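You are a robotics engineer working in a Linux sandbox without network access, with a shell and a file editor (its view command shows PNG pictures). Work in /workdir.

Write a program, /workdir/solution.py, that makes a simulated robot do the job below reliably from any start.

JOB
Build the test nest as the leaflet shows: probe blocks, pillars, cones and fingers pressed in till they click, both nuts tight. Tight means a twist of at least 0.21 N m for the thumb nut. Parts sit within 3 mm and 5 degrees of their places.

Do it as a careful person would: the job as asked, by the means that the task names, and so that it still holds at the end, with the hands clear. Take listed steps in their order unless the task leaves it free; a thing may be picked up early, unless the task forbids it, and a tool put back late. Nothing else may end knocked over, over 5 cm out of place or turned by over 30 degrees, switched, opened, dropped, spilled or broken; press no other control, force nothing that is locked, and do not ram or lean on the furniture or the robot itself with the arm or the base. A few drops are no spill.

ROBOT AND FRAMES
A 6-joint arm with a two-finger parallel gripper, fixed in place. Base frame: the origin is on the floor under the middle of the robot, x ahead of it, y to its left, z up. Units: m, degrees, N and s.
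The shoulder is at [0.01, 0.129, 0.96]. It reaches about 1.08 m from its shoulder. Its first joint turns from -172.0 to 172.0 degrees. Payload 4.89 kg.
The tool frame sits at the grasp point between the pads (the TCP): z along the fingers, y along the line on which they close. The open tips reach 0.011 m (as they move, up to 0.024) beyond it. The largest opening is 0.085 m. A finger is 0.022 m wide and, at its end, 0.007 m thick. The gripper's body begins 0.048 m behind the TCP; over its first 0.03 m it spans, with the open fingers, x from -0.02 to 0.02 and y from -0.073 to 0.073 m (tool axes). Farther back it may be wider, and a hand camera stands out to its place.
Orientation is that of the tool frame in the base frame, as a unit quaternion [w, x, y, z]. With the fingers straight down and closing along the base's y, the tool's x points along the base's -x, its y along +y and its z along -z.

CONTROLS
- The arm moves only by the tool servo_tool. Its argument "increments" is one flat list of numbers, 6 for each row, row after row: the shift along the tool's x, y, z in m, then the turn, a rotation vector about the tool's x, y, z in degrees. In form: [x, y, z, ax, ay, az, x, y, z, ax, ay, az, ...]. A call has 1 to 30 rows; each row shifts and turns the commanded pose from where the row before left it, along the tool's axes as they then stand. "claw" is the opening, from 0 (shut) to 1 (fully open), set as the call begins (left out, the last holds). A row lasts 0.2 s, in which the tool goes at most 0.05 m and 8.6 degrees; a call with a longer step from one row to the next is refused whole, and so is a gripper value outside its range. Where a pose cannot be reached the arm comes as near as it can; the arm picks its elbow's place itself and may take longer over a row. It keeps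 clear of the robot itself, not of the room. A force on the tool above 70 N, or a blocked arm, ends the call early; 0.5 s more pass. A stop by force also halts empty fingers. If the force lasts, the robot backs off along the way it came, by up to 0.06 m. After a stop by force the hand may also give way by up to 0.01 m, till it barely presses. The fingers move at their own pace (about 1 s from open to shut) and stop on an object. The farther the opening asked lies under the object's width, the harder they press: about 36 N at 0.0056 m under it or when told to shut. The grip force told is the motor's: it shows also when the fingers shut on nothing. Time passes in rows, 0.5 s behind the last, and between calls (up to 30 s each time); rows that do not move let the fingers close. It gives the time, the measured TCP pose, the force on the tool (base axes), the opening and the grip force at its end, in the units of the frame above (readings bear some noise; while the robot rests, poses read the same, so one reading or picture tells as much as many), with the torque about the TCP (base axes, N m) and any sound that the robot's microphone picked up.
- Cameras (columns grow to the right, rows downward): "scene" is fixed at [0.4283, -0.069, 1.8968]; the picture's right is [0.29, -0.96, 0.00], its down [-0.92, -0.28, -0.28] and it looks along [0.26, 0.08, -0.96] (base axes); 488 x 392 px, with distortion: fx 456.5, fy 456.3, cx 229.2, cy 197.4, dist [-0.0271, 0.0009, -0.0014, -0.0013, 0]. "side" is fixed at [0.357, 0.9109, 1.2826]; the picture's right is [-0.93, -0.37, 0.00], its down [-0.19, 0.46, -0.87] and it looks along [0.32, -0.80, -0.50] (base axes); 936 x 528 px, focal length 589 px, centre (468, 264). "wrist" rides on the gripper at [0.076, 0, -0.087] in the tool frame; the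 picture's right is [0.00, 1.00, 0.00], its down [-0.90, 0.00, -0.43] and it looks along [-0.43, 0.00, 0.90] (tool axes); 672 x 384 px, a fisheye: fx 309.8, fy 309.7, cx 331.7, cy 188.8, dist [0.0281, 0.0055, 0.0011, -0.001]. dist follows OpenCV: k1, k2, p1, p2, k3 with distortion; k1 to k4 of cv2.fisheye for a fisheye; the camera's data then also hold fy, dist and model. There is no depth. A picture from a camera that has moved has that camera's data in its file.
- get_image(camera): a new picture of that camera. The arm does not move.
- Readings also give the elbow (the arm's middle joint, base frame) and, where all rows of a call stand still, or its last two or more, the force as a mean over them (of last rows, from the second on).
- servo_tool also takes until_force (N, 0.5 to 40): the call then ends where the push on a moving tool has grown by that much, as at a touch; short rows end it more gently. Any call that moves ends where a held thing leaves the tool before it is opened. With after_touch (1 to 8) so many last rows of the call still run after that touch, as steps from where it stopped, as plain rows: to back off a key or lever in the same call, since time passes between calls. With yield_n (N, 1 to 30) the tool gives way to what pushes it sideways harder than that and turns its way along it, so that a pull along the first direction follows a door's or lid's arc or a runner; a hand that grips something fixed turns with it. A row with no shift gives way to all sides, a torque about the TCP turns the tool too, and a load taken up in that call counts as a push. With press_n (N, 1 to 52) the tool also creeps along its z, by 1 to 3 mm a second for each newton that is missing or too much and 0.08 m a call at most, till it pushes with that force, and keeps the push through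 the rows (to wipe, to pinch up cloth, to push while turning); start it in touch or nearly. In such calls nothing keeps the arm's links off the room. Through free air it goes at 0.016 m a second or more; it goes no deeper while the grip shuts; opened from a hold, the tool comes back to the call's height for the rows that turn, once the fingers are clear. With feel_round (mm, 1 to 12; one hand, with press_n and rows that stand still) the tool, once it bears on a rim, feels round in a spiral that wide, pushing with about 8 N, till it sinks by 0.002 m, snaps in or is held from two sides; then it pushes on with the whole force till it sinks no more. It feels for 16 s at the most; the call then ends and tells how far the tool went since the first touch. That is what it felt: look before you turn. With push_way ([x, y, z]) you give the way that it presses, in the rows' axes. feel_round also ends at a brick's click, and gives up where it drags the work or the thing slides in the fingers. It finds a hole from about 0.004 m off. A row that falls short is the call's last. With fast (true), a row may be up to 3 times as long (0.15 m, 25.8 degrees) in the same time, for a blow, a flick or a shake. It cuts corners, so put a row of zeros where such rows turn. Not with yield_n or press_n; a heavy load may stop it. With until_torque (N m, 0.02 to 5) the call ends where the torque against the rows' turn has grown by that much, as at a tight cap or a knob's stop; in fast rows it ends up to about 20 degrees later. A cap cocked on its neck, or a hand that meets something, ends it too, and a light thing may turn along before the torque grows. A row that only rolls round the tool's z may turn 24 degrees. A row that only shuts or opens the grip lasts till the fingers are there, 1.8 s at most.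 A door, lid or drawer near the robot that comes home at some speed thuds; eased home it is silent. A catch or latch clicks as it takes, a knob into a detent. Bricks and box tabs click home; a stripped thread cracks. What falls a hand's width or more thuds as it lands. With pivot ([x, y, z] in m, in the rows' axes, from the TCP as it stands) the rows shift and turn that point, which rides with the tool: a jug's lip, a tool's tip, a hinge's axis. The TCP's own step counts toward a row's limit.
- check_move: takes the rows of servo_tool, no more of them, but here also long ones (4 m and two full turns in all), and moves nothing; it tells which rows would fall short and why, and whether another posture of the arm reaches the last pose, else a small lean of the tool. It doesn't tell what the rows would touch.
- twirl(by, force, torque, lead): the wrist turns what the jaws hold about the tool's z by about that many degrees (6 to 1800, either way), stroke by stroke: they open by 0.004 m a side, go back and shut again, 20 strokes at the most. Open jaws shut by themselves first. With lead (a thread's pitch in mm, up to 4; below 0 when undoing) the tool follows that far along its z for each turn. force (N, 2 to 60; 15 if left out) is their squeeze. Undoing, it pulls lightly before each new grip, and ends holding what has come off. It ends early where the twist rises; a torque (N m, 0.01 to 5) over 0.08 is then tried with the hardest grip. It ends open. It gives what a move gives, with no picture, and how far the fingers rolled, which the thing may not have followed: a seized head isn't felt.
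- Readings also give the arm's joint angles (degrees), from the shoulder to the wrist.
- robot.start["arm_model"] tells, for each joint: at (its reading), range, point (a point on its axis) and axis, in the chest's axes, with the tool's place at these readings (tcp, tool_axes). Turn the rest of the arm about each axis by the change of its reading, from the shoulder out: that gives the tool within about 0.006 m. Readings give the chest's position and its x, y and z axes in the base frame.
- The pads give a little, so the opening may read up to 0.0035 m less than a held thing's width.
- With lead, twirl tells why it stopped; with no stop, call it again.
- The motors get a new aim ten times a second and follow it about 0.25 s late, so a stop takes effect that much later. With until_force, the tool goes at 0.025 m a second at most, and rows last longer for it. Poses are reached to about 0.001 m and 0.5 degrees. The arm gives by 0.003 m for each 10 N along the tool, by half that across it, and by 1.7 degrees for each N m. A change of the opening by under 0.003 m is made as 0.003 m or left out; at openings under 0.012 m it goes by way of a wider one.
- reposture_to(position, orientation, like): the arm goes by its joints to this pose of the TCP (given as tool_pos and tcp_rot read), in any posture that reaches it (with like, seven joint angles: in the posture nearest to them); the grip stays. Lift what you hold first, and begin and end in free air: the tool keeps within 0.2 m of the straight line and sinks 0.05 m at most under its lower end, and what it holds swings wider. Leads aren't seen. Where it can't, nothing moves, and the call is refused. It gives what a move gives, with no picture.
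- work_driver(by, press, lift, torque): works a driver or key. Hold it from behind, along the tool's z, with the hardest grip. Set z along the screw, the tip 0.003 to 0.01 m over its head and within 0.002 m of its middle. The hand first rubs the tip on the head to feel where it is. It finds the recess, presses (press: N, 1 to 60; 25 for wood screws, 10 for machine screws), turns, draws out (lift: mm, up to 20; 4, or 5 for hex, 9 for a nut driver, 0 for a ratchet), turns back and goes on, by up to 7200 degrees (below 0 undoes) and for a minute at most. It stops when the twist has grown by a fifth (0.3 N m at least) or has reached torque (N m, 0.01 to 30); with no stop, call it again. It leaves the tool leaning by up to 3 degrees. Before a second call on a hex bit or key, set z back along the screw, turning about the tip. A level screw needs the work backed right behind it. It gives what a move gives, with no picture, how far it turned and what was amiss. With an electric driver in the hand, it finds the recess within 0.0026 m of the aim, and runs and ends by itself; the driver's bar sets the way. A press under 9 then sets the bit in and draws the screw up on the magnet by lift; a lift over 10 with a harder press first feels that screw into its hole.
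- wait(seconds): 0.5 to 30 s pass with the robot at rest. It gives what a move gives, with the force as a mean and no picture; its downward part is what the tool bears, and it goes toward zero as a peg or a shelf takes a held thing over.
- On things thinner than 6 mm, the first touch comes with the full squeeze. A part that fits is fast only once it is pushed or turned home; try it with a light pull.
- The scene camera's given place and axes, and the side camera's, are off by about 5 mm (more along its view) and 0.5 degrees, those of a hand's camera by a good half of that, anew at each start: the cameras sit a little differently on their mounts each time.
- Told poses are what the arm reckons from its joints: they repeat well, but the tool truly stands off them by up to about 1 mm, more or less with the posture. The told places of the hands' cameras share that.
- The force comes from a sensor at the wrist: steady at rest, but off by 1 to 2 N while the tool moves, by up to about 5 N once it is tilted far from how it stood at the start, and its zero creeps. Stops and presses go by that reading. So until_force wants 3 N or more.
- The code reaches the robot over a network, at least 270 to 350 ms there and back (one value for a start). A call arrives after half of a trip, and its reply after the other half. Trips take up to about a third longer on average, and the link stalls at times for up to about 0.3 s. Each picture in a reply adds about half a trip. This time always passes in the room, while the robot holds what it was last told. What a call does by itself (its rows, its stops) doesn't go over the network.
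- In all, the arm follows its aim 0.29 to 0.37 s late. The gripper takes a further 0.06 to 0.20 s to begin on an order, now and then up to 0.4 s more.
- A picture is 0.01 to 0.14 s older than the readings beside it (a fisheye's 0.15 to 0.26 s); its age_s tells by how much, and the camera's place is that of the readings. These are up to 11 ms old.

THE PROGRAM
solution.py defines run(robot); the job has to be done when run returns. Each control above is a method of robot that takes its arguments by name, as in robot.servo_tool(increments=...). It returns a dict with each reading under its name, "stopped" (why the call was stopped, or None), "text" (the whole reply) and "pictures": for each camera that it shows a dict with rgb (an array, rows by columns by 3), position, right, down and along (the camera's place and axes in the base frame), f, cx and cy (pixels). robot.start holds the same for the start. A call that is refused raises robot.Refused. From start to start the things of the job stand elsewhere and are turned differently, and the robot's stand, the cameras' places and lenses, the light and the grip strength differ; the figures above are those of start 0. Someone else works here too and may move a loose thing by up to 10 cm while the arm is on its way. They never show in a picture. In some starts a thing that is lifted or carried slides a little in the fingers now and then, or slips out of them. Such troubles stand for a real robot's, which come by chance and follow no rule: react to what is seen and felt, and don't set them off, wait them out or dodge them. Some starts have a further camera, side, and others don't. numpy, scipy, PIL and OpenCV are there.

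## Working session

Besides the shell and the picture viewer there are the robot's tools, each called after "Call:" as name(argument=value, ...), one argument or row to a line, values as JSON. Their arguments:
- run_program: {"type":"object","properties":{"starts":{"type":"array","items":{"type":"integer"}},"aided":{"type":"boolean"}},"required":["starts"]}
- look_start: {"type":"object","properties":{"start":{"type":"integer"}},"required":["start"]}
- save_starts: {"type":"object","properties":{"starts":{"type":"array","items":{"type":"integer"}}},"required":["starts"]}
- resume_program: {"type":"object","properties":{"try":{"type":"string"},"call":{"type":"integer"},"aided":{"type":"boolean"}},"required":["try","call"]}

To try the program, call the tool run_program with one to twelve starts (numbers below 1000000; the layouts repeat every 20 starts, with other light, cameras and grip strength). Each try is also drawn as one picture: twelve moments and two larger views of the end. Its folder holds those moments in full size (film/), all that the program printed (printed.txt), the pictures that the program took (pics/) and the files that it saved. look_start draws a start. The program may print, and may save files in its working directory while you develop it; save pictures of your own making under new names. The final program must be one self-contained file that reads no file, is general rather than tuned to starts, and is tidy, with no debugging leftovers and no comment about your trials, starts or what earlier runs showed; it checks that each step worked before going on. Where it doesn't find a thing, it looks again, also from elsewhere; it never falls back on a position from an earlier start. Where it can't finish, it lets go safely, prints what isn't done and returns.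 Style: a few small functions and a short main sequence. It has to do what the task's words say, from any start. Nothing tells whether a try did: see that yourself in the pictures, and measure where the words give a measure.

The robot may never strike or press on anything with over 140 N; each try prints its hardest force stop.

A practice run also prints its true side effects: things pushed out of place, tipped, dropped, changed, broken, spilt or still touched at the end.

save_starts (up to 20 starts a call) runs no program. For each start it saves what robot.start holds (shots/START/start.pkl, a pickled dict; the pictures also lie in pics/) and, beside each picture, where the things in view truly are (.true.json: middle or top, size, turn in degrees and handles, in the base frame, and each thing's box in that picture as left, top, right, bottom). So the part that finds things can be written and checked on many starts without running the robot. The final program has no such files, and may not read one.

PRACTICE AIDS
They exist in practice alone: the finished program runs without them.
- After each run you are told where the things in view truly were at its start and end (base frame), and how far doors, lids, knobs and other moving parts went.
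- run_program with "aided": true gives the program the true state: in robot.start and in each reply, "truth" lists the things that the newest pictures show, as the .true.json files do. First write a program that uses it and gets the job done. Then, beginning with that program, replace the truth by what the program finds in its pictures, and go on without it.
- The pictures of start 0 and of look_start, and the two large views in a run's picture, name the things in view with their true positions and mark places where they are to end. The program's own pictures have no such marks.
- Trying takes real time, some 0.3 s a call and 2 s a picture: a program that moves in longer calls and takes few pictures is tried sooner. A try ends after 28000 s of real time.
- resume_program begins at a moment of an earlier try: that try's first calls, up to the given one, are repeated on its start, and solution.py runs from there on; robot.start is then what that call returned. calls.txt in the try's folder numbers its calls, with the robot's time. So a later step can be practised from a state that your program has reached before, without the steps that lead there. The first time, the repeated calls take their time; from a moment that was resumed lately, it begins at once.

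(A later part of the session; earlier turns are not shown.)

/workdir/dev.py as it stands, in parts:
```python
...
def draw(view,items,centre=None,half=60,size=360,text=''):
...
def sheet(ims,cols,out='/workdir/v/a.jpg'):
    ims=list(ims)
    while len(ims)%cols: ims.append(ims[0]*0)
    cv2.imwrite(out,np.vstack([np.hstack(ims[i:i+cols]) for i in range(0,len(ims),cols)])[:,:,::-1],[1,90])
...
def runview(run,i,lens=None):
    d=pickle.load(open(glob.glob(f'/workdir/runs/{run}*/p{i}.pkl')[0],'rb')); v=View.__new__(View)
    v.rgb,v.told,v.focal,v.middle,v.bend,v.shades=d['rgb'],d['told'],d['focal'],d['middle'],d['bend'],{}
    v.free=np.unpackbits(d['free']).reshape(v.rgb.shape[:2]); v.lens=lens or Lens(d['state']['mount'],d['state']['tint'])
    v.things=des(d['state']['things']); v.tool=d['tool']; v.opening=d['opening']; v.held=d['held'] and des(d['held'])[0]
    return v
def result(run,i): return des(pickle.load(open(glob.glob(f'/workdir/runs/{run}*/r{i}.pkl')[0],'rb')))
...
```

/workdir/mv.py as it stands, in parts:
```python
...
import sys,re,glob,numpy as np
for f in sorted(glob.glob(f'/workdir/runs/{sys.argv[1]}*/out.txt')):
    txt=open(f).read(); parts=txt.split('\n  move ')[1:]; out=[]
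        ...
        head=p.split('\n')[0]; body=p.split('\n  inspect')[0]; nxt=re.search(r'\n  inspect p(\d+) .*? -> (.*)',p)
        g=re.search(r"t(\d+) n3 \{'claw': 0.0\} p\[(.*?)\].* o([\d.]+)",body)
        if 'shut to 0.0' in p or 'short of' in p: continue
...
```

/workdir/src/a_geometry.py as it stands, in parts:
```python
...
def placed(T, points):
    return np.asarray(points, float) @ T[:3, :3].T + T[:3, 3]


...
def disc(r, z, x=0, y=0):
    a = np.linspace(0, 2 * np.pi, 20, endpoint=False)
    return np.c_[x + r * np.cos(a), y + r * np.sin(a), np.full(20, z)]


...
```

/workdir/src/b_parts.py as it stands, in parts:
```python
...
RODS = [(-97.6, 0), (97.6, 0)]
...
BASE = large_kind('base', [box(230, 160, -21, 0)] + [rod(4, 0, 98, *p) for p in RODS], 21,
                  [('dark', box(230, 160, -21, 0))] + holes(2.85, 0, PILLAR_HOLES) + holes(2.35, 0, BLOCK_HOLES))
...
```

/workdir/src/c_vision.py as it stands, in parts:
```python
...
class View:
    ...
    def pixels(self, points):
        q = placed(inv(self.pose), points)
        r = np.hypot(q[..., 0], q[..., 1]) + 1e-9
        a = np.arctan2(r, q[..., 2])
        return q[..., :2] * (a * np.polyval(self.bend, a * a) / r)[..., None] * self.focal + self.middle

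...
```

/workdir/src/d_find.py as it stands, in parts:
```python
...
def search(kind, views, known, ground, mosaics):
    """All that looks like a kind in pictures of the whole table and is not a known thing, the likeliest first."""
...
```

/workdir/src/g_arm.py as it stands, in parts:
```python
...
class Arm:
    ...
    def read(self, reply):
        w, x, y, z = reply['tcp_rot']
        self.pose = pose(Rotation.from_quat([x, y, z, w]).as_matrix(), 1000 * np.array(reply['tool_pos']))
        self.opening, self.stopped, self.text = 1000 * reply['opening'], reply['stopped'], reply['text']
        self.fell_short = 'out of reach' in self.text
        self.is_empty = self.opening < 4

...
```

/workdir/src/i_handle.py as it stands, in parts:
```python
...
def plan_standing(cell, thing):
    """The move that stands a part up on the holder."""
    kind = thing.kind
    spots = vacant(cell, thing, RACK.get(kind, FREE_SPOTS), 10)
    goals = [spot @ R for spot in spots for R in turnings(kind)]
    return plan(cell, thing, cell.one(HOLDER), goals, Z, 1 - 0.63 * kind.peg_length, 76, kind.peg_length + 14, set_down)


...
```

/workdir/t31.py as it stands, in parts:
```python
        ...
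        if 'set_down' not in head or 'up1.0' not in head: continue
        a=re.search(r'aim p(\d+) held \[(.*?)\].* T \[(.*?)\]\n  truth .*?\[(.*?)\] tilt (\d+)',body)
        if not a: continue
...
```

```bash
cd /workdir; cat > lo.py <<'EOF'
"""lo.py RUNPREFIX KIND: the calls of each lowering"""
import sys,re,glob,numpy as np
for f in sorted(glob.glob(f'/workdir/runs/{sys.argv[1]}*/out.txt')):
    txt=open(f).read()
    for p in txt.split('\n  move ')[1:]:
        if not p.startswith(sys.argv[2]) or '  aim' not in p or 'set_down' in p.split('\n')[0]: continue
        body=p.split('\n  inspect')[0].split('\nSTEP')[0].split('\nTrying')[0]; a=body[body.index('  aim'):].split('\n')
        T=np.array(re.search(r'T \[(.*?)\]',a[0]).group(1).split(),float)
        pre=re.findall(r'p\[(.*?)\].*o([\d.]+)',body[:body.index('  aim')])
        at=np.array(re.search(r'at \[(.*?)\]',p).group(1).split(),float)
        g=[np.array(x.split(),float)-at for x in re.findall(r"'claw': 0.0\} p\[(.*?)\]",body)][0]
        s=f.split('/')[-2][-2:]+' g%s '%g.round(1)+re.sub(r' +',' ',a[0].split('held')[1].split('T [')[0])+(re.sub(r'.*(\[.*?\]) tilt (\d+).*',r'tr\1t\2',a[1]) if 'truth' in a[1] else '')+' :'
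        for l in a[1:]:
            m=re.search(r'c\d+ t\d+ n\d+ (.*?) p\[(.*?)\] F\[(.*?)\] M\[(.*?)\] o([\d.]+)',l)
            if not m: continue
            if 'claw' in m.group(1): s+=' OPEN'; break
            if not m.group(1): continue
            P=np.array(m.group(2).split(),float)-T
            s+=(' P' if 'press' in m.group(1) else ' f')+'(%.0f,%.0f,%.0f)'%tuple(P)
        print(re.sub(r' +',' ',s))
EOF
python lo.py 017 carrier; echo; python lo.py 015 carrier
```

```text
41 g[0.5 0. 0.3] [ 1.8 0.7 0.3 -0. 0.3 0. ] sc0.19>0.67 tr[0.5 0.6 0.9]t0 : f(1,-0,60) f(0,-1,56) f(-0,-0,56) f(-1,-0,57) f(-1,-1,57) f(-1,-1,57) f(-2,-1,58) f(-209,-330,-31) OPEN
41 g[ 0.3 -0.6 0.6] [ 1.7 0.9 0.5 -0. 0.2 -0. ] sc0.15>0.66 tr[-0.3 -0. 1.3]t1 : f(-0,1,72) P(1,-1,7) OPEN
46 g[-1. -0.2 -0.8] [ 0.6 0.4 1.5 0. 0.3 -0. ] sc0.08>0.55 tr[0.1 0.5 1. ]t0 : f(-0,-0,72) P(-4,-0,4) f(-4,-0,4) f(-4,-0,5) f(-3,-0,6) f(-3,-0,6) f(-3,-0,6) f(-145,-321,-28) OPEN
46 g[-0.7 0.7 2.2] [ 0.6 0.7 0.6 0. 0.2 -0. ] sc0.29>0.60 tr[-0.5 0.7 0.6]t0 : f(-0,-0,72) P(-3,-0,3) OPEN
47 g[ 0.3 -0.5 0.7] [ 2.7 -0. 0.3 -0. -0. 0. ] sc0.19>0.66 tr[ 0. -0.8 0.6]t1 : f(-0,-1,6) OPEN
48 g[-0.5 -0.3 2.2] [-0.6 0.7 1.3 0. 0.1 -0. ] sc0.28>0.65 tr[0.9 1.4 1.6]t0 : f(-0,0,71) P(-2,-0,56) f(-2,-0,51) f(-2,-0,51) f(-2,-0,51) f(-1,-0,52) f(-1,-0,52) OPEN
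49 g[ 0. -0.1 3. ] [-0.1 0.2 1.2 0. 0.1 -0. ] sc0.49>0.69 tr[ 0.5 -0.3 1.9]t0 : f(0,-0,52) f(0,-0,6) OPEN
51 g[-0.1 -0.4 0.4] [ 0.4 0.1 0.6 0. -0.2 -0. ] sc0.64>0.71 tr[ 0.1 -1.5 1.4]t0 : f(0,-0,6) OPEN
52 g[-0.3 -0.4 2.3] [-0.2 0.6 0.3 0. -0.2 0. ] sc0.56>0.68 tr[-0.8 1.1 1.2]t0 : f(0,-0,72) P(-1,0,4) OPEN
53 g[-0.1 -0.6 0.2] [-0.1 0.3 0.3 -0. -0.2 0. ] sc0.62>0.65 tr[0.9 1.5 2.2]t0 : f(-1,-0,6) OPEN
54 g[-1.1 0.3 1.5] [-0. -0.3 0.4 0. -0.1 0. ] sc0.59>0.62 tr[-0. -0.1 1.9]t1 : f(0,-0,71) P(1,-0,39) f(1,-0,39) f(0,-0,39) f(0,0,40) f(-0,0,40) f(-1,0,40) f(-258,-273,-28) OPEN
54 g[-0.4 0.1 2.8] [ 0.1 -0.4 0.3 0. -0.4 0. ] sc0.55>0.61 tr[-0.8 -0.5 1.9]t1 : f(0,0,71) P(1,0,38) f(1,0,38) f(0,0,39) f(0,0,40) f(0,0,39) f(-1,0,40) f(-257,-273,-31) OPEN
54 g[-0.2 -0.5 2.8] [ 0.3 -0.4 0. -0. -0.4 0. ] sc0.53>0.62 tr[-0.3 -0.8 1.3]t1 : f(-0,0,49) f(-1,0,46) f(-1,0,46) f(-2,0,17) f(-2,-0,18) f(-2,-0,8) OPEN
55 g[ 0.1 -0.4 0.4] [ 1.7 0.5 0.4 0. -0.1 0. ] sc0.22>0.66 tr[ 1.1 -1.2 1.2]t0 : f(0,0,72) P(-2,1,5) f(-1,1,5) OPEN
56 g[-1.2 0.2 2.1] [-0. 0.5 1.1 0. 0.6 -0. ] sc0.29>0.57 tr[0.6 0.1 1.5]t0 : f(-0,-0,72) P(-3,-1,44) f(-3,-2,44) f(-3,-2,45) f(-2,-2,45) f(-2,-2,46) f(-1,-2,46) f(-163,-288,-30) OPEN
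56 g[-0.6 0. 2.5] [ 0.4 0.6 1.7 0. 0.4 -0. ] sc0.15>0.56 tr[ 0.5 -0.1 1.5]t0 : f(-0,0,72) P(-1,1,56) f(-1,0,52) f(-1,-0,53) f(-0,0,53) f(0,0,54) f(0,-0,55) OPEN
58 g[ 0.3 0.3 -0.8] [ 0.7 -0.4 -0. -0. 0. -0. ] sc0.48>0.63 tr[ 0.5 -1. 0.5]t0 : f(1,0,7) f(1,0,7) OPEN

20 g[0.1 0.2 0.2] [ 2.2 0.1 -4.5 0. -1.1 0. ] sc0.24>0.43 tr[-0.4 0.8 -4.3]t3 : f(0,-1,5) OPEN
23 g[ 0.2 -0.5 0.2] [ 0.8 0.1 0.2 -0. -0.4 -0. ] sc0.53>0.68 tr[-0.1 0.7 0.9]t0 : f(0,0,55) P(-0,1,6) f(-0,1,6) OPEN
27 g[ 0.5 -0.1 1.2] [ 0.3 -0.3 -0.5 -0. 0. -0. ] sc0.47>0.63 tr[0.2 0.3 0.8]t0 : f(0,-0,56) P(1,-0,5) f(2,0,5) OPEN
33 g[0.5 0.3 0. ] [ 0.6 -0.2 0.5 0. 0.1 -0. ] sc0.49>0.62 tr[0.4 0.5 1.4]t1 : f(0,0,6) OPEN
38 g[-0.7 0.2 2.1] [ 0.9 0.5 0.7 -0. -0. 0. ] sc0.29>0.66 tr[-0.5 -0.4 1. ]t0 : f(-0,-1,71) P(-2,-1,4) f(-1,-1,4) OPEN
39 g[ 0.9 -0.3 0.2] [-0.4 -0.3 -0.5 -0. -0.6 0. ] sc0.29>0.58 tr[0.1 0. 1.4]t1 : f(0,0,55) P(1,-0,5) f(1,-0,5) OPEN
42 g[-0.4 0.3 -0.4] [-1.3 -0.2 0.9 -0. -0.2 -0. ] sc0.46>0.66 tr[-0.8 0.1 1.9]t1 : f(-1,0,70) P(-1,1,6) f(-1,0,6) OPEN
45 g[-0.3 -0.5 2.3] [-0.8 0.2 0.5 0. -0.3 0. ] sc0.53>0.67 tr[ 0.3 -0.8 1.2]t0 : f(-0,-0,52) P(-3,-1,34) f(-3,-1,35) P(-3,-1,30) f(-3,-1,31) P(-3,0,1) f(-1,-0,4) OPEN
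57 g[-0.3 0. 2.4] [-0.6 0.5 1.2 -0. 0.1 -0. ] sc0.34>0.63 tr[-0.2 0.2 1.5]t0 : f(-1,-1,55) P(-4,1,39) f(-4,1,40) P(-4,-2,32) f(-4,-2,33) P(-16,0,4) f(-13,1,6) OPEN
```

```bash
cd /workdir; f(){ python lg.py $1 7 7 -v | grep -A$2 "^ aim" | head -$3 | cut -c1-150; }; f 017_start54 14 60; f 017_start56 6 7; f 017_start46 14 15
```

```text
 aim p59 held [-0. -0.3 0.4 0. -0.1 0. ] sc0.59>0.62 T [834.2 45.2 811.4]
 truth carrier plate [-0. -0.1 1.9] tilt 1 size [0.22, 0.146, 0.03]
 . c239 t593 n1 p[834.5 45. 889. ] F[-0.5, 1.7, -4.5] M[-0.26, -0.31, 0.0] o36.7
 - c240 t595 n25 {until_force: 5} p[834.6 45.1 882. ] F[0.5, 1.0, -4.4] M[-0.14, -0.13, 0.01] o36.7 r 5: TOUCH 
 - c241 t600 n2 {press_n: 10, feel_round: 4} p[835. 45. 850.3] F[0.0, 0.2, -1.7] M[0.05, -0.25, 0.02] o36.7 r 2: SANK | went: [0.0004, -0.0003, -0.029
 . c242 t602 n1 p[834.8 45.1 851. ] F[-0.5, 0.4, -3.9] M[0.1, -0.15, 0.09] o36.7
 - c243 t604 n15 {until_force: 12} p[835. 45.1 850.5] F[-0.2, 0.2, -2.3] M[0.19, -0.1, 0.03] o36.7 r 5: TOUCH 
 . c244 t605 n1 p[834.5 45.3 852. ] F[-0.9, 0.7, -1.8] M[0.08, -0.03, 0.33] o36.7
 - c245 t607 n15 {until_force: 12} p[834.5 45.1 850.2] F[-0.5, 0.7, -2.2] M[0.14, -0.14, 0.04] o36.7 r 5: TOUCH 
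 . c246 t608 n1 p[834.2 45.4 852. ] F[-0.4, -0.2, -3.2] M[0.21, -0.09, 0.36] o36.7
 - c247 t610 n15 {until_force: 12} p[834.2 45.3 851.1] F[-0.7, 1.1, -3.6] M[0.09, -0.16, 0.06] o37.2 r 4: TOUCH 
 . c248 t611 n1 p[833.9 45.5 852.5] F[2.3, 2.5, -3.4] M[-0.1, -0.15, 0.4] o37.2
 - c249 t613 n14 {until_force: 12} p[833.9 45.2 851.2] F[0.5, 0.9, -5.2] M[0.08, -0.17, 0.35] o37.2 r 4: TOUCH 
 . c250 t614 n1 p[833.5 45.7 852.8] F[3.1, 1.9, -6.9] M[-0.09, -0.27, 0.55] o37.2
 - c251 t616 n14 {until_force: 12} p[833.4 45.3 851.5] F[1.5, 1.0, -3.8] M[-0.1, 0.03, 0.26] o37.2 r 5: TOUCH 
--
 aim p60 held [-0.5 0.9 0.6 -0. 3. -0. ] sc0.15>0.66 T [ 576.4 -227.3 779.8]
 truth carrier plate [-0.1 -0.1 0.6] tilt 3 size [0.22, 0.146, 0.03]
 . c256 t630 n2 p[ 576.1 -226.7 783.6] F[0.3, 0.8, -4.4] M[-0.16, 0.18, 0.05] o37.2
 - c257 t632 n2 {until_force: 4} p[ 576.1 -227.4 782.9] F[0.3, 1.8, -3.4] M[-0.21, 0.08, 0.09] o36.7 r 2: TOUCH 
 - c258 t634 n3 {claw: 44.0} p[ 576.2 -226.8 783.1] F[-0.2, 0.0, 0.6] M[-0.01, -0.03, -0.02] o44.9 
 . c259 t635 n2 p[ 576.3 -226.7 827.2] F[-0.3, 1.5, -1.4] M[-0.21, -0.03, -0.01] o44.9
Trying again: the carrier plate did not go down.
 - c260 t638 n3 {claw: 0.0} p[ 576.4 -226.8 827.3] F[-0.6, 1.4, -1.3] M[-0.19, -0.08, -0.02] o0.0 
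 - c261 t640 n5 p[ 594.6 -278.4 893.1] F[0.2, 1.1, -1.2] M[-0.13, 0.04, 0.04] o0.0 
 - c263 t643 n4 p[ 684. -261.8 892.2] F[-0.6, 0.5, -0.8] M[-0.08, -0.07, 0.03] o0.0 
 inspect p62 carrier plate [ 630.6 -224.2 758.4] tilt0 yaw-86 sc1.00 -> carrier plate [ 632.1 -223.8 758.5] tilt0 yaw-86 sc0.78
 truth carrier plate [-2.1 -0.2 1.6] tilt 0 size [0.22, 0.146, 0.03]
 move carrier plate lower_on goal [ 0. 0. 25.] up1.0 w37 worth1.00 short4.5 spread5 pick tilt0 cam-0.0 slant0 at [ 577.8 -227.5 778.1]
 - c265 t646 n3 {claw: 44.0} p[ 683.9 -261.9 892.3] F[-0.4, 0.5, -0.9] M[-0.07, -0.03, 0.03] o44.0 
 . c266 t648 n5 p[ 577. -226.7 811.1] F[0.9, 0.3, -0.7] M[-0.05, 0.15, -0.01] o44.0
--
 aim p63 held [ 0.1 -0.4 0.3 0. -0.4 0. ] sc0.55>0.61 T [834.2 45.5 812.8]
 truth carrier plate [-0.8 -0.5 1.9] tilt 1 size [0.22, 0.146, 0.03]
 . c274 t669 n1 p[834.2 45.6 889.6] F[0.3, 0.2, -4.6] M[-0.05, -0.19, 0.01] o36.7
 - c275 t671 n25 {until_force: 5} p[834.2 45.5 883.9] F[-1.0, 1.2, -5.4] M[-0.11, -0.33, -0.02] o36.7 r 5: TOUCH 
 - c276 t677 n2 {press_n: 10, feel_round: 4} p[835. 45.6 850.6] F[-0.4, -0.3, -1.6] M[0.08, -0.35, 0.0] o36.7 r 2: SANK | went: [0.0007, -0.0002, -0.0
 . c277 t678 n1 p[834.8 45.7 851.7] F[-0.6, 0.0, -5.6] M[-0.01, -0.18, 0.02] o36.7
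 - c278 t680 n15 {until_force: 12} p[835. 45.7 851.2] F[-0.8, 1.6, -2.2] M[-0.19, -0.19, 0.06] o36.7 r 4: TOUCH 
 . c279 t681 n1 p[834.7 45.9 852.5] F[-0.2, 1.0, -3.6] M[-0.01, -0.02, 0.11] o36.7
 - c280 t683 n15 {until_force: 12} p[834.7 45.8 851.5] F[-1.0, 0.6, -3.9] M[-0.04, -0.14, 0.02] o36.7 r 4: TOUCH 
 . c281 t684 n1 p[834.3 45.8 853.4] F[3.1, 1.0, -3.8] M[0.16, -0.16, 0.33] o36.7
 - c282 t686 n15 {until_force: 12} p[834.5 45.8 852.4] F[-0.6, 0.6, -2.8] M[-0.04, -0.1, 0.01] o36.7 r 4: TOUCH 
 . c283 t687 n1 p[834. 45.9 854. ] F[3.7, 1.3, -3.3] M[0.05, -0.03, 0.37] o36.7
 - c284 t689 n15 {until_force: 12} p[834.2 45.8 851.7] F[0.5, 0.1, -5.9] M[-0.01, -0.11, 0.02] o37.2 r 4: TOUCH 
 . c285 t690 n1 p[833.6 46. 853.8] F[2.6, 2.3, -4.9] M[-0.06, -0.19, 0.36] o37.2
 - c286 t692 n14 {until_force: 12} p[833.6 45.7 852.7] F[-0.6, 1.9, -3.7] M[-0.23, -0.22, 0.29] o37.2 r 5: TOUCH 
--
 aim p64 held [-0.7 0.4 -0.7 -0. 2.4 -0. ] sc0.28>0.45 T [ 577.9 -227.4 780.9]
 truth carrier plate [ 0. 0.5 -0.7] tilt 4 size [0.22, 0.146, 0.03]
 . c291 t706 n2 p[ 577.3 -227.7 786.5] F[-1.3, 1.3, -1.1] M[-0.33, -0.17, -0.02] o37.2
 - c292 t708 n3 {until_force: 4} p[ 577.6 -227.2 781.8] F[0.9, 0.2, -2.0] M[-0.07, 0.04, 0.0] o36.7 r 3: TOUCH 
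 - c293 t710 n3 {claw: 44.0} p[ 577.8 -227.2 781.9] F[0.5, 0.5, -0.1] M[-0.07, 0.09, 0.0] o43.6 
 . c294 t711 n2 p[ 577.9 -226.9 826.9] F[0.5, 0.4, -0.7] M[-0.07, 0.08, -0.03] o43.6
Trying again: the carrier plate did not go down.
 - c295 t714 n3 {claw: 0.0} p[ 578. -227. 827.] F[0.7, 0.4, -0.5] M[-0.06, 0.12, -0.02] o0.0 
 - c296 t717 n9 p[738.5 -2.5 884.7] F[-0.3, 1.0, -1.5] M[-0.12, -0.05, 0.03] o0.0 
 - c298 t719 n4 p[827.3 3.5 884.5] F[0.0, 0.7, -1.0] M[-0.1, 0.0, 0.03] o0.0 
 - c300 t722 n3 {claw: 0.0} p[827.2 3.5 884.5] F[-0.2, 0.9, -1.0] M[-0.11, -0.03, 0.02] o0.0 
 - c301 t725 n12 p[ 596.6 -278.3 894.4] F[0.6, 1.6, -1.5] M[-0.16, 0.08, 0.07] o0.0 
 aim p62 held [-0. 0.5 1.1 0. 0.6 -0. ] sc0.29>0.57 T [617.4 124.6 812. ]
 truth carrier plate [0.6 0.1 1.5] tilt 0 size [0.22, 0.146, 0.03]
 . c252 t590 n1 p[617.3 124.5 888.7] F[0.6, -0.2, -3.4] M[0.05, 0.3, 0.0] o36.7
 - c253 t591 n25 {until_force: 5} p[617.3 124.2 884.1] F[0.8, 0.2, -1.9] M[-0.1, 0.23, 0.05] o36.7 r 4: TOUCH 
 - c254 t597 n2 {press_n: 10, feel_round: 4} p[614.1 123.2 855.5] F[1.3, -0.8, -1.8] M[-0.05, 0.24, 0.0] o36.7 r 2: SANK | went: [-0.0033, -0.0016, -0
 . c255 t598 n1 p[614.6 122.9 856.7] F[0.8, -0.8, -2.8] M[0.05, 0.21, 0.12] o36.7
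 - c256 t600 n15 {until_force: 12} p[614.4 122.9 856.3] F[1.6, -0.3, -1.3] M[-0.03, 0.18, 0.07] o36.7 r 4: TOUCH 
 aim p88 held [ 0.6 0.4 1.5 0. 0.3 -0. ] sc0.08>0.55 T [628.6 100.9 809.1]
 truth carrier plate [0.1 0.5 1. ] tilt 0 size [0.22, 0.146, 0.03]
 . c321 t731 n1 p[628.5 100.6 886.7] F[-0.7, 0.2, -3.8] M[-0.06, 0.13, 0.03] o37.2
 - c322 t733 n25 {until_force: 5} p[628.3 100.5 880.9] F[-1.8, 0.0, -4.2] M[-0.09, 0.12, 0.09] o37.2 r 4: TOUCH 
 - c323 t745 n2 {press_n: 10, feel_round: 4} p[624.8 100.6 813. ] F[-5.3, 0.3, 3.8] M[-0.08, 0.02, -0.52] o37.2 | went: [-0.0036, -0.0001, -0.0659]
 . c324 t746 n1 p[625. 100.6 813.4] F[-5.6, 1.1, 3.2] M[-0.29, -0.05, -0.52] o37.2
 - c325 t748 n3 {until_force: 12} p[624.9 100.6 813.2] F[-1.9, 0.9, -0.8] M[-0.1, 0.01, -0.25] o37.2 r 3: TOUCH 
 . c326 t749 n1 p[625.2 100.5 814.7] F[-3.3, 0.6, -2.7] M[-0.11, 0.04, -0.58] o37.2
 - c327 t751 n3 {until_force: 12} p[625.1 100.5 814.2] F[-4.0, 1.1, -0.4] M[-0.14, 0.11, -0.33] o37.2 r 3: TOUCH 
 . c328 t752 n1 p[625.3 100.4 815. ] F[-3.2, 0.7, -3.0] M[-0.1, 0.06, -0.57] o37.2
 - c329 t754 n3 {until_force: 12} p[625.4 100.4 814.7] F[-4.7, 1.0, -0.4] M[-0.15, -0.03, -0.35] o37.2 r 3: TOUCH 
 . c330 t755 n1 p[625.6 100.3 815.2] F[-3.9, 1.2, -2.6] M[-0.14, 0.06, -0.61] o37.2
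 - c331 t756 n3 {until_force: 12} p[625.6 100.4 815.1] F[-4.1, 0.6, -0.9] M[-0.06, 0.08, -0.35] o37.2 r 3: TOUCH 
 . c332 t758 n1 p[626. 100.3 815.8] F[-3.3, 1.0, -2.5] M[-0.13, 0.06, -0.61] o37.2
 - c333 t759 n3 {until_force: 12} p[626. 100.4 815.5] F[-4.0, 0.7, -1.3] M[-0.13, 0.08, -0.36] o37.2 r 3: TOUCH 
```

```bash
cd /workdir; ls runs/017_start46 | grep -v "^[pr][0-9]"; sed -n 321,326p runs/017_start46/calls.txt | cut -c1-300; grep -n "c323 " runs/017_start46/out.txt; cat runs/017_start46/printed.txt | head
```

```text
calls.txt
endtruth.pkl
film
film.png
out.txt
pics
printed.txt
solution.py
state0.pkl
state1.pkl
state10.pkl
state11.pkl
state12.pkl
state13.pkl
state14.pkl
state15.pkl
state16.pkl
state17.pkl
state18.pkl
state19.pkl
state2.pkl
state3.pkl
state4.pkl
state5.pkl
state6.pkl
state7.pkl
state8.pkl
state9.pkl
321 731.2 s servo_tool
322 732.9 s servo_tool
323 745.1 s servo_tool
324 746.3 s servo_tool
325 748.0 s servo_tool
326 749.2 s servo_tool
364:   - c323 t745 n2 {'press_n': 10, 'feel_round': 4} p[624.8 100.6 813. ] F[-5.3, 0.3, 3.8] M[-0.08, 0.02, -0.52] o37.2  mean force: [-1.76, 0.03, -0.66] | the tool went since the first touch: [-0.0036, -0.0001, -0.0659]
step 19 end
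```

```bash
cd /workdir; python lo.py 017 sleeve; python lo.py 015 sleeve; echo; python lo.py 017 press; python lo.py 015 press; echo;  python lo.py 017 thumb; echo; python lo.py 017 board
```

```text
46 g[-0.2 -0.5 0.2] [ 0.3 -0. 0.9 -0. 0. -0. ] sc0.61>0.80 tr[-0.5 0.7 0.6]t0 : f(-0,-1,65) P(-2,1,-0) OPEN
46 g[-0.9 -0.1 0.1] [ 0.5 -0.1 0.3 0. -0. -0. ] sc0.47>0.65 tr[-0.5 0.9 -0.4]t0 : f(0,0,48) f(0,-0,48) f(-0,-0,0) OPEN
47 g[-0.1 -0.2 -0.1] [-0.2 -0.2 0.1 -0. -0.1 0. ] sc0.65>0.66 tr[-0.6 0.2 0.5]t0 : f(0,0,48) f(0,0,48) f(0,1,47) f(-0,1,0) OPEN
47 g[ 0.8 -0.1 -0.4] [-0.3 0.1 0.8 -0.1 -0. 0. ] sc0.68>0.71 tr[-0.3 1.1 0.6]t0 : f(0,-0,-1) OPEN
49 g[0.2 0.1 0.3] [-0.1 0.3 -0.6 -0. -0. -0. ] sc0.58>0.64 tr[-0.2 0.6 -0.3]t0 : f(0,-0,48) f(0,-0,47) f(0,-1,-0) OPEN
49 g[ 0.1 0.1 -0.7] [ 0.4 -0.1 0.4 0. 0. -0. ] sc0.60>0.63 tr[ 0.7 -0.8 0.3]t0 : f(-0,-0,48) f(-1,-0,48) f(-1,-0,0) OPEN
52 g[ 0. -0.1 0.3] [-0.3 -0.2 0.3 0.2 0. -0. ] sc0.64>0.75 tr[-1.5 0.9 0.2]t0 : f(-0,0,48) f(-1,0,-1) OPEN
52 g[ 0.4 0.5 -0.2] [-0.3 -0. 0.4 -0. -0. -0. ] sc0.63>0.64 tr[-1.6 0.6 0.2]t0 : f(-1,0,-0) OPEN
53 g[-0.3 -0.3 -0.3] [-0.2 0.6 -0. -0.3 -0. -0. ] sc0.50>0.68 tr[-0.5 0.7 0. ]t0 : f(-0,-1,65) P(1,1,-0) OPEN
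53 g[-0.2 -0.4 0.2] [-0.3 0.4 0.5 -0.3 0. -0. ] sc0.79>0.79 tr[0.5 0.8 0.6]t0 : f(0,0,-0) OPEN
54 g[-0.6 -0.1 -1.1] [ 0.3 -0.4 1.2 -0. 0. -0. ] sc0.25>0.63 tr[-0.3 0.2 1. ]t0 : f(-0,-0,47) f(-0,-0,47) f(-1,-0,0) OPEN
54 g[-0.1 0.2 0.3] [ 0.1 -0.5 1.9 0. -0. -0. ] sc0.08>0.64 tr[0.4 0.1 0.4]t0 : f(-1,0,35) f(-1,0,-1) OPEN
55 g[-0.2 -0.2 0.5] [-0.5 0.4 0.4 -0.2 -0. -0. ] sc0.72>0.74 tr[-0.3 0.4 0.9]t0 : f(-0,0,48) f(-0,0,48) f(-0,0,48) f(-0,0,48) f(-0,0,48) f(-0,0,48) f(-0,0,48) f(164,-547,-55) OPEN
55 g[ 0.1 -0.1 0.6] [-0.2 0.4 0.4 -0.1 0. -0. ] sc0.74>0.75 tr[-0.9 0.3 0.8]t0 : f(-0,0,48) f(0,0,-1) OPEN
55 g[ 0.1 -0.5 -0.4] [-0.1 0.2 0.7 -0.1 -0. 0. ] sc0.67>0.67 tr[-0.5 0.1 0.4]t0 : f(0,-1,48) f(0,-1,48) f(0,-1,48) f(0,-1,48) f(0,-1,48) f(0,-1,48) f(0,-1,48) f(213,-143,-54) OPEN
55 g[0.1 0. 0.2] [-0.3 0.4 0.4 -0.2 -0.1 -0. ] sc0.67>0.66 tr[-0.4 0.1 0.3]t0 : f(-0,0,-0) OPEN
58 g[0.6 0. 0.4] [-0. 0.4 0.5 -0.3 0. 0. ] sc0.68>0.69 tr[ 0.9 -0.2 0.3]t0 : f(0,-0,48) f(0,-0,48) f(1,-0,48) f(1,-0,48) f(0,-0,48) f(0,-0,48) f(0,-0,48) f(-55,-547,-54) OPEN
58 g[-0.4 -0.7 -0.1] [-0.2 0.5 0.2 -0.2 -0. -0. ] sc0.64>0.68 tr[ 0.2 -0.1 0.3]t0 : f(0,0,-0) OPEN
58 g[ 0. 1. -0.4] [-0.5 0.1 -0.3 0. 0. -0. ] sc0.45>0.59 tr[-0.5 0.1 0.4]t0 : f(-0,0,65) P(1,-0,-1) OPEN
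23 g[-0.1 0.2 -0.5] [-0.2 0.3 -1.7 0. -0. 0. ] sc0.17>0.47 tr[-0.8 -0.5 0.5]t0 : f(1,-0,65) P(2,2,-0) f(2,2,-0) OPEN
23 g[ 0.9 -0.5 0.3] [-0.3 0. -0.6 -0. 0. -0. ] sc0.40>0.61 tr[-0.9 -0.2 0.2]t0 : f(0,-1,65) P(0,0,48) f(0,0,48) P(1,1,-0) f(1,1,-0) OPEN
39 g[-0.1 0. 0. ] [-0.3 0.6 -1.5 -0.3 -0. 0. ] sc0.08>0.67 tr[-0.6 -0.4 -0.4]t0 : f(1,0,49) P(2,0,0) f(2,0,0) OPEN
39 g[-0.2 1. 0.1] [-0.3 -0.6 -0.1 0.3 -0. 0. ] sc0.38>0.63 tr[ 0.2 -0.7 0.3]t0 : f(0,0,48) P(1,0,-0) f(1,0,-0) OPEN
42 g[ 0.7 -0.1 0.5] [ 0.5 -0.6 0.7 0.1 0. -0. ] sc0.32>0.64 tr[ 0.1 -0.1 0.1]t0 : f(0,-0,65) P(-1,-1,-0) f(-1,-1,-0) OPEN
42 g[ 0.2 -0.3 0.5] [-0.1 -0.4 -0.1 0.1 -0.2 0. ] sc0.57>0.63 tr[-2. -1.3 0.8]t0 : f(-0,-0,64) P(-1,0,-1) f(-1,0,-0) OPEN
45 g[0.1 0. 0.7] [ 0.1 -0. 0.8 -0.1 0. 0. ] sc0.39>0.50 tr[ 1.2 -1.1 0.5]t0 : f(-0,-0,-0) OPEN
45 g[ 0.7 -0.8 -0.8] [ 0.6 0.2 0.5 -0.3 -0. 0. ] sc0.77>0.91 tr[-0.1 -1.1 0.3]t180 : f(-1,0,48) P(-1,-0,-1) f(-1,-0,-1) OPEN

46 g[ 0.1 -0.2 -0.4] [-0.4 0.8 0.3 -0. 0.3 0. ] sc0.40>0.77 tr[ 0.1 1.4 -0.2]t0 : f(-0,0,25) P(-2,1,-1) OPEN
47 g[ 0.7 -0.7 -0.1] [ 0.2 -0.4 0.3 -0. 0.4 -0. ] sc0.57>0.61 tr[-1.2 1.1 0.9]t1 : f(-0,0,5) f(0,0,3) f(0,0,-1) OPEN
49 g[0. 0.2 0.2] [-0. -0.5 -0.7 -0. -0.1 -0. ] sc0.72>0.81 tr[-0.3 -0.9 0.6]t1 : f(0,-0,-0) OPEN
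52 g[ 0.6 0.3 -0.2] [ 0.2 -0.4 0.2 0. 0.4 -0. ] sc0.60>0.62 tr[-0.5 1.5 0.9]t1 : f(0,-0,23) P(-1,-0,-1) OPEN
53 g[ 0.2 0.1 -0.3] [-0.1 0.3 -0.3 -0. -0.1 -0. ] sc0.84>0.86 tr[0.8 1.5 0.1]t1 : f(-0,0,-0) OPEN
54 g[ 0.3 -0.1 0.3] [0.3 0.1 0. 0. 0.2 0. ] sc0.39>0.41 tr[ 0.1 -0.1 -0.1]t0 : f(0,-0,16) f(0,-0,16) f(0,-0,16) f(0,-0,16) f(0,-1,16) f(0,-1,16) f(0,-1,16) f(-142,6,-78) OPEN
54 g[-0.2 -0.1 -0.1] [ 0.6 0.3 0.5 0. 0.2 -0. ] sc0.26>0.41 tr[-0.3 -0.7 1.4]t1 : f(-1,0,23) P(-2,-0,-1) OPEN
55 g[ 0.5 0.2 -0.5] [-0.5 -0.3 0.2 0. -0. -0. ] sc0.79>0.82 tr[ 0.6 0.6 -0.1]t0 : f(-0,-0,7) f(0,0,4) f(-0,0,4) f(-0,0,4) f(-0,0,4) f(0,0,4) f(0,0,4) f(-213,33,-92) OPEN
55 g[ 0. -0.2 -0.6] [ 0.1 -0.1 0.3 0. -0. 0. ] sc0.81>0.82 tr[0.1 1.3 0.8]t1 : f(0,0,3) f(0,0,-0) OPEN
58 g[-0.6 -0.3 0. ] [-0.1 -0.7 0.2 -0. -0.2 -0. ] sc0.59>0.78 tr[ 0.2 -0.1 0.7]t178 : f(0,0,-0) OPEN
23 g[-0.4 0.2 0.1] [ 0. -0.1 0.1 0. -0.2 -0. ] sc0.77>0.77 tr[-0.4 0.9 0.3]t1 : f(0,0,0) OPEN
39 g[ 0.4 -0.4 0.2] [ 0.7 -1. -1.1 -0. -0.5 0. ] sc0.18>0.60 tr[-0.5 -0.2 0. ]t0 : f(-1,0,25) P(-0,2,13) f(-0,2,13) P(1,2,-1) f(1,1,0) OPEN
42 g[-0.7 -0.2 -0.1] [ 1.3 -0.2 0.8 -0. -0.3 -0. ] sc0.32>0.74 tr[ 0.4 -0.5 1. ]t1 : f(-0,0,25) P(-1,-0,-1) f(-1,-0,-1) OPEN
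45 g[0.6 0. 0.3] [ 0. 0.3 -0.3 0. 0. -0. ] sc0.53>0.62 tr[-0.6 -0.6 0.8]t0 : f(-0,-0,4) P(0,0,-1) f(-0,0,-1) OPEN

46 g[ 0.4 0.8 -0.2] [ 0.8 0.3 0.5 -0.1 0.2 -0. ] sc0.30>0.53 : f(0,0,14) P(-2,2,8) f(-4,1,5) f(-4,1,4) f(-4,-0,1) f(-4,-0,1) f(-3,1,-0) OPEN
46 g[ 0.6 -0.1 0.2] [ 0.4 0.7 1.7 -0.1 0.1 0. ] sc0.12>0.42 : f(-0,0,13) P(-0,0,7) f(-1,0,3) f(-1,0,3) f(-0,0,0) f(-0,0,0) f(-1,0,-1) OPEN
47 g[-0.8 -0.3 0.6] [ 0.9 0.9 1.4 -0.2 0.2 -0. ] sc0.23>0.72 : f(-1,-0,13) P(-1,1,8) f(1,2,4) f(1,2,4) f(1,2,2) f(1,2,0) f(1,2,-0) OPEN
47 g[-0.1 -0.6 -0.6] [ 0.2 1.5 0.2 -0.5 0.1 0. ] sc0.30>0.75 : f(0,-1,7) f(0,1,4) f(1,0,3) f(1,1,1) f(1,1,1) f(1,1,-1) OPEN
49 g[-0.1 -0.9 1.4] [-0.2 -0.1 -1.2 -0.1 0.1 0. ] sc0.49>0.63 : f(-0,-0,14) P(1,-1,9) f(-0,-0,5) f(-0,-0,5) f(-0,-1,3) f(-0,-1,2) f(-0,0,1) OPEN
49 g[-0.1 0.5 -0.4] [ 1. -0.4 -0.2 0.2 0.4 0. ] sc0.44>0.74 : f(0,-0,13) P(0,-1,7) f(-1,-2,4) f(-1,-2,4) f(-0,-1,1) f(0,-1,0) f(0,-2,-1) OPEN
52 g[ 0.4 -0.4 0.3] [ 0.5 -0.4 -0. 0.1 0.2 -0. ] sc0.47>0.62 : f(0,1,13) P(-0,1,7) f(-2,1,3) f(-2,1,4) f(-2,1,2) f(-2,1,0) f(-2,2,-1) OPEN
52 g[ 0.6 -0.5 6.8] [ 1.6 -0.1 -0.4 0. 0.3 -0. ] sc0.38>0.73 : f(-0,0,9) f(-1,1,5) f(-1,1,6) f(-2,1,4) f(-1,1,2) f(-2,1,2) OPEN
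53 g[ 0.3 -0.4 -0.8] [ 0.7 0.6 1.2 -0.2 0.2 -0. ] sc0.15>0.54 : f(0,0,13) P(-3,1,8) f(-5,1,5) f(-5,2,4) f(-4,2,2) f(-4,2,0) f(-4,1,0) OPEN
53 g[ 0.2 -0.8 1.3] [ 1. 0.4 0.9 -0.1 0.2 0. ] sc0.22>0.67 : f(-0,-0,14) P(-2,1,8) f(-1,1,5) f(-1,1,4) f(-0,1,1) f(-0,1,0) f(-1,0,-0) OPEN
54 g[ 0.3 0.1 -0.1] [ 0.4 1.9 0.4 -0.7 0.2 -0. ] sc0.10>0.71 : f(1,-0,14) P(-1,-1,7) f(-1,-1,4) f(-1,-1,4) f(-2,-1,1) f(-2,-1,1) f(-2,-1,0) f(-2,-1,0) f(-2,-1,-1) OPEN
54 g[ 0.8 -0.4 -0.4] [ 1.4 1.5 -0.3 -0.4 0.4 -0. ] sc0.19>0.76 : f(0,1,8) f(-1,0,5) f(-2,0,4) f(-2,0,-0) f(-2,0,1) f(-2,0,-0) OPEN
55 g[-0.2 -0.3 0.8] [ 0.4 -1. -0.8 0.4 0.2 -0. ] sc0.57>0.75 : f(-0,1,8) f(-1,1,6) f(-1,1,5) f(-1,1,3) f(-1,1,1) f(-1,1,0) OPEN
55 g[ 0.1 -0.2 0. ] [ 0.5 0.1 0.8 -0.1 0.2 -0. ] sc0.34>0.60 : f(-1,0,7) f(-0,1,5) f(-0,1,4) f(-0,0,1) f(-0,0,1) f(-0,1,-1) OPEN
58 g[-0.1 0. 0.2] [ 0.7 -0.3 -0.3 0.2 0.3 0. ] sc0.53>0.69 : f(-0,-0,9) P(-1,-0,9) f(1,0,7) f(1,0,5) f(0,0,3) f(0,0,2) f(1,1,2) OPEN
58 g[ 0. -0.4 0.4] [ 1.5 0.1 -0. 0. 0.5 -0. ] sc0.32>0.72 : f(0,-1,7) f(1,-0,4) f(1,-0,3) f(1,-1,-0) f(1,-1,-0) f(1,-0,-2) OPEN

46 g[-0.1 -0.4 4.5] [ 0.2 4.6 -3.2 0.8 0. 0. ] sc0.33>0.46 tr[ 0.6 -0.4 -0.6]t2 : f(-0,0,12) f(-1,0,2) OPEN
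47 g[ 0.7 -0.2 0.4] [ 0.6 2.1 -2.1 0.8 -0. -0. ] sc0.37>0.50 tr[-0. -0.8 1.2]t0 : f(-0,-0,8) f(-0,-0,-0) OPEN
49 g[ 0.4 -0.1 5.4] [ 0.3 1.4 -1.1 0.5 -0. -0. ] sc0.55>0.48 tr[-0.5 -0.8 0.6]t0 : f(1,-0,-1) OPEN
52 g[ 0. -0.2 -0.1] [ 0.6 2.7 -4.6 1.4 -0. 0. ] sc0.27>0.44 tr[-0.2 -1.1 0.3]t0 : f(-0,0,8) f(-0,0,0) OPEN
53 g[ 0.3 -0.5 0.1] [ 0.6 2.3 -4.5 0.4 -0. -0. ] sc0.38>0.41 tr[ 1. -0.5 -0.3]t0 : f(0,1,0) OPEN
54 g[ 0.4 -0.3 4.3] [ 0. -1.4 -2.6 -0.9 0. 0. ] sc0.36>0.39 tr[ 0.2 0.8 -0.1]t1 : f(-1,-0,1) OPEN
55 g[ 0.3 -0.9 -0.7] [ 0.5 3. -4.5 0.5 0. -0. ] sc0.38>0.42 tr[ 0.2 -1.2 0.5]t1 : f(-1,0,9) f(-0,0,0) OPEN
58 g[0.3 0.1 5.2] [ 0.6 1.3 -1.3 0.7 -0. -0. ] sc0.47>0.45 tr[ 0.4 -1.1 0.7]t0 : f(0,-0,-1) OPEN
```

```bash
cd /workdir; export OMP_NUM_THREADS=1; cat > t41.py <<'EOF'
exec(open('dev.py').read())
ims=[]
for a in sys.argv[1:]:
    run,i=a.split(':'); v=runview(run,int(i)); R=result(run,int(i))
    im=draw(v,[(R[0].marks,R[0].pose)],text=a)
    base=[t for t in v.things if t.kind is BASE][0]
    for p in RODS:
        for z in (98,80):
            for q in v.pixels(placed(base.pose,disc(4,z,*p))): cv2.circle(im,tuple((q*16).astype(int)),10,(0,0,255),-1,cv2.LINE_AA,4)
    ims.append(im)
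sheet(ims,2)
EOF
python t41.py 017_start48:72 017_start54:59 017_start47:$(grep -B3 -A0 "truth carrier" runs/017_start47/out.txt | grep -o "aim p[0-9]*" | head -1 | cut -c6-) 017_start56:62
```

```text
(no output)
```

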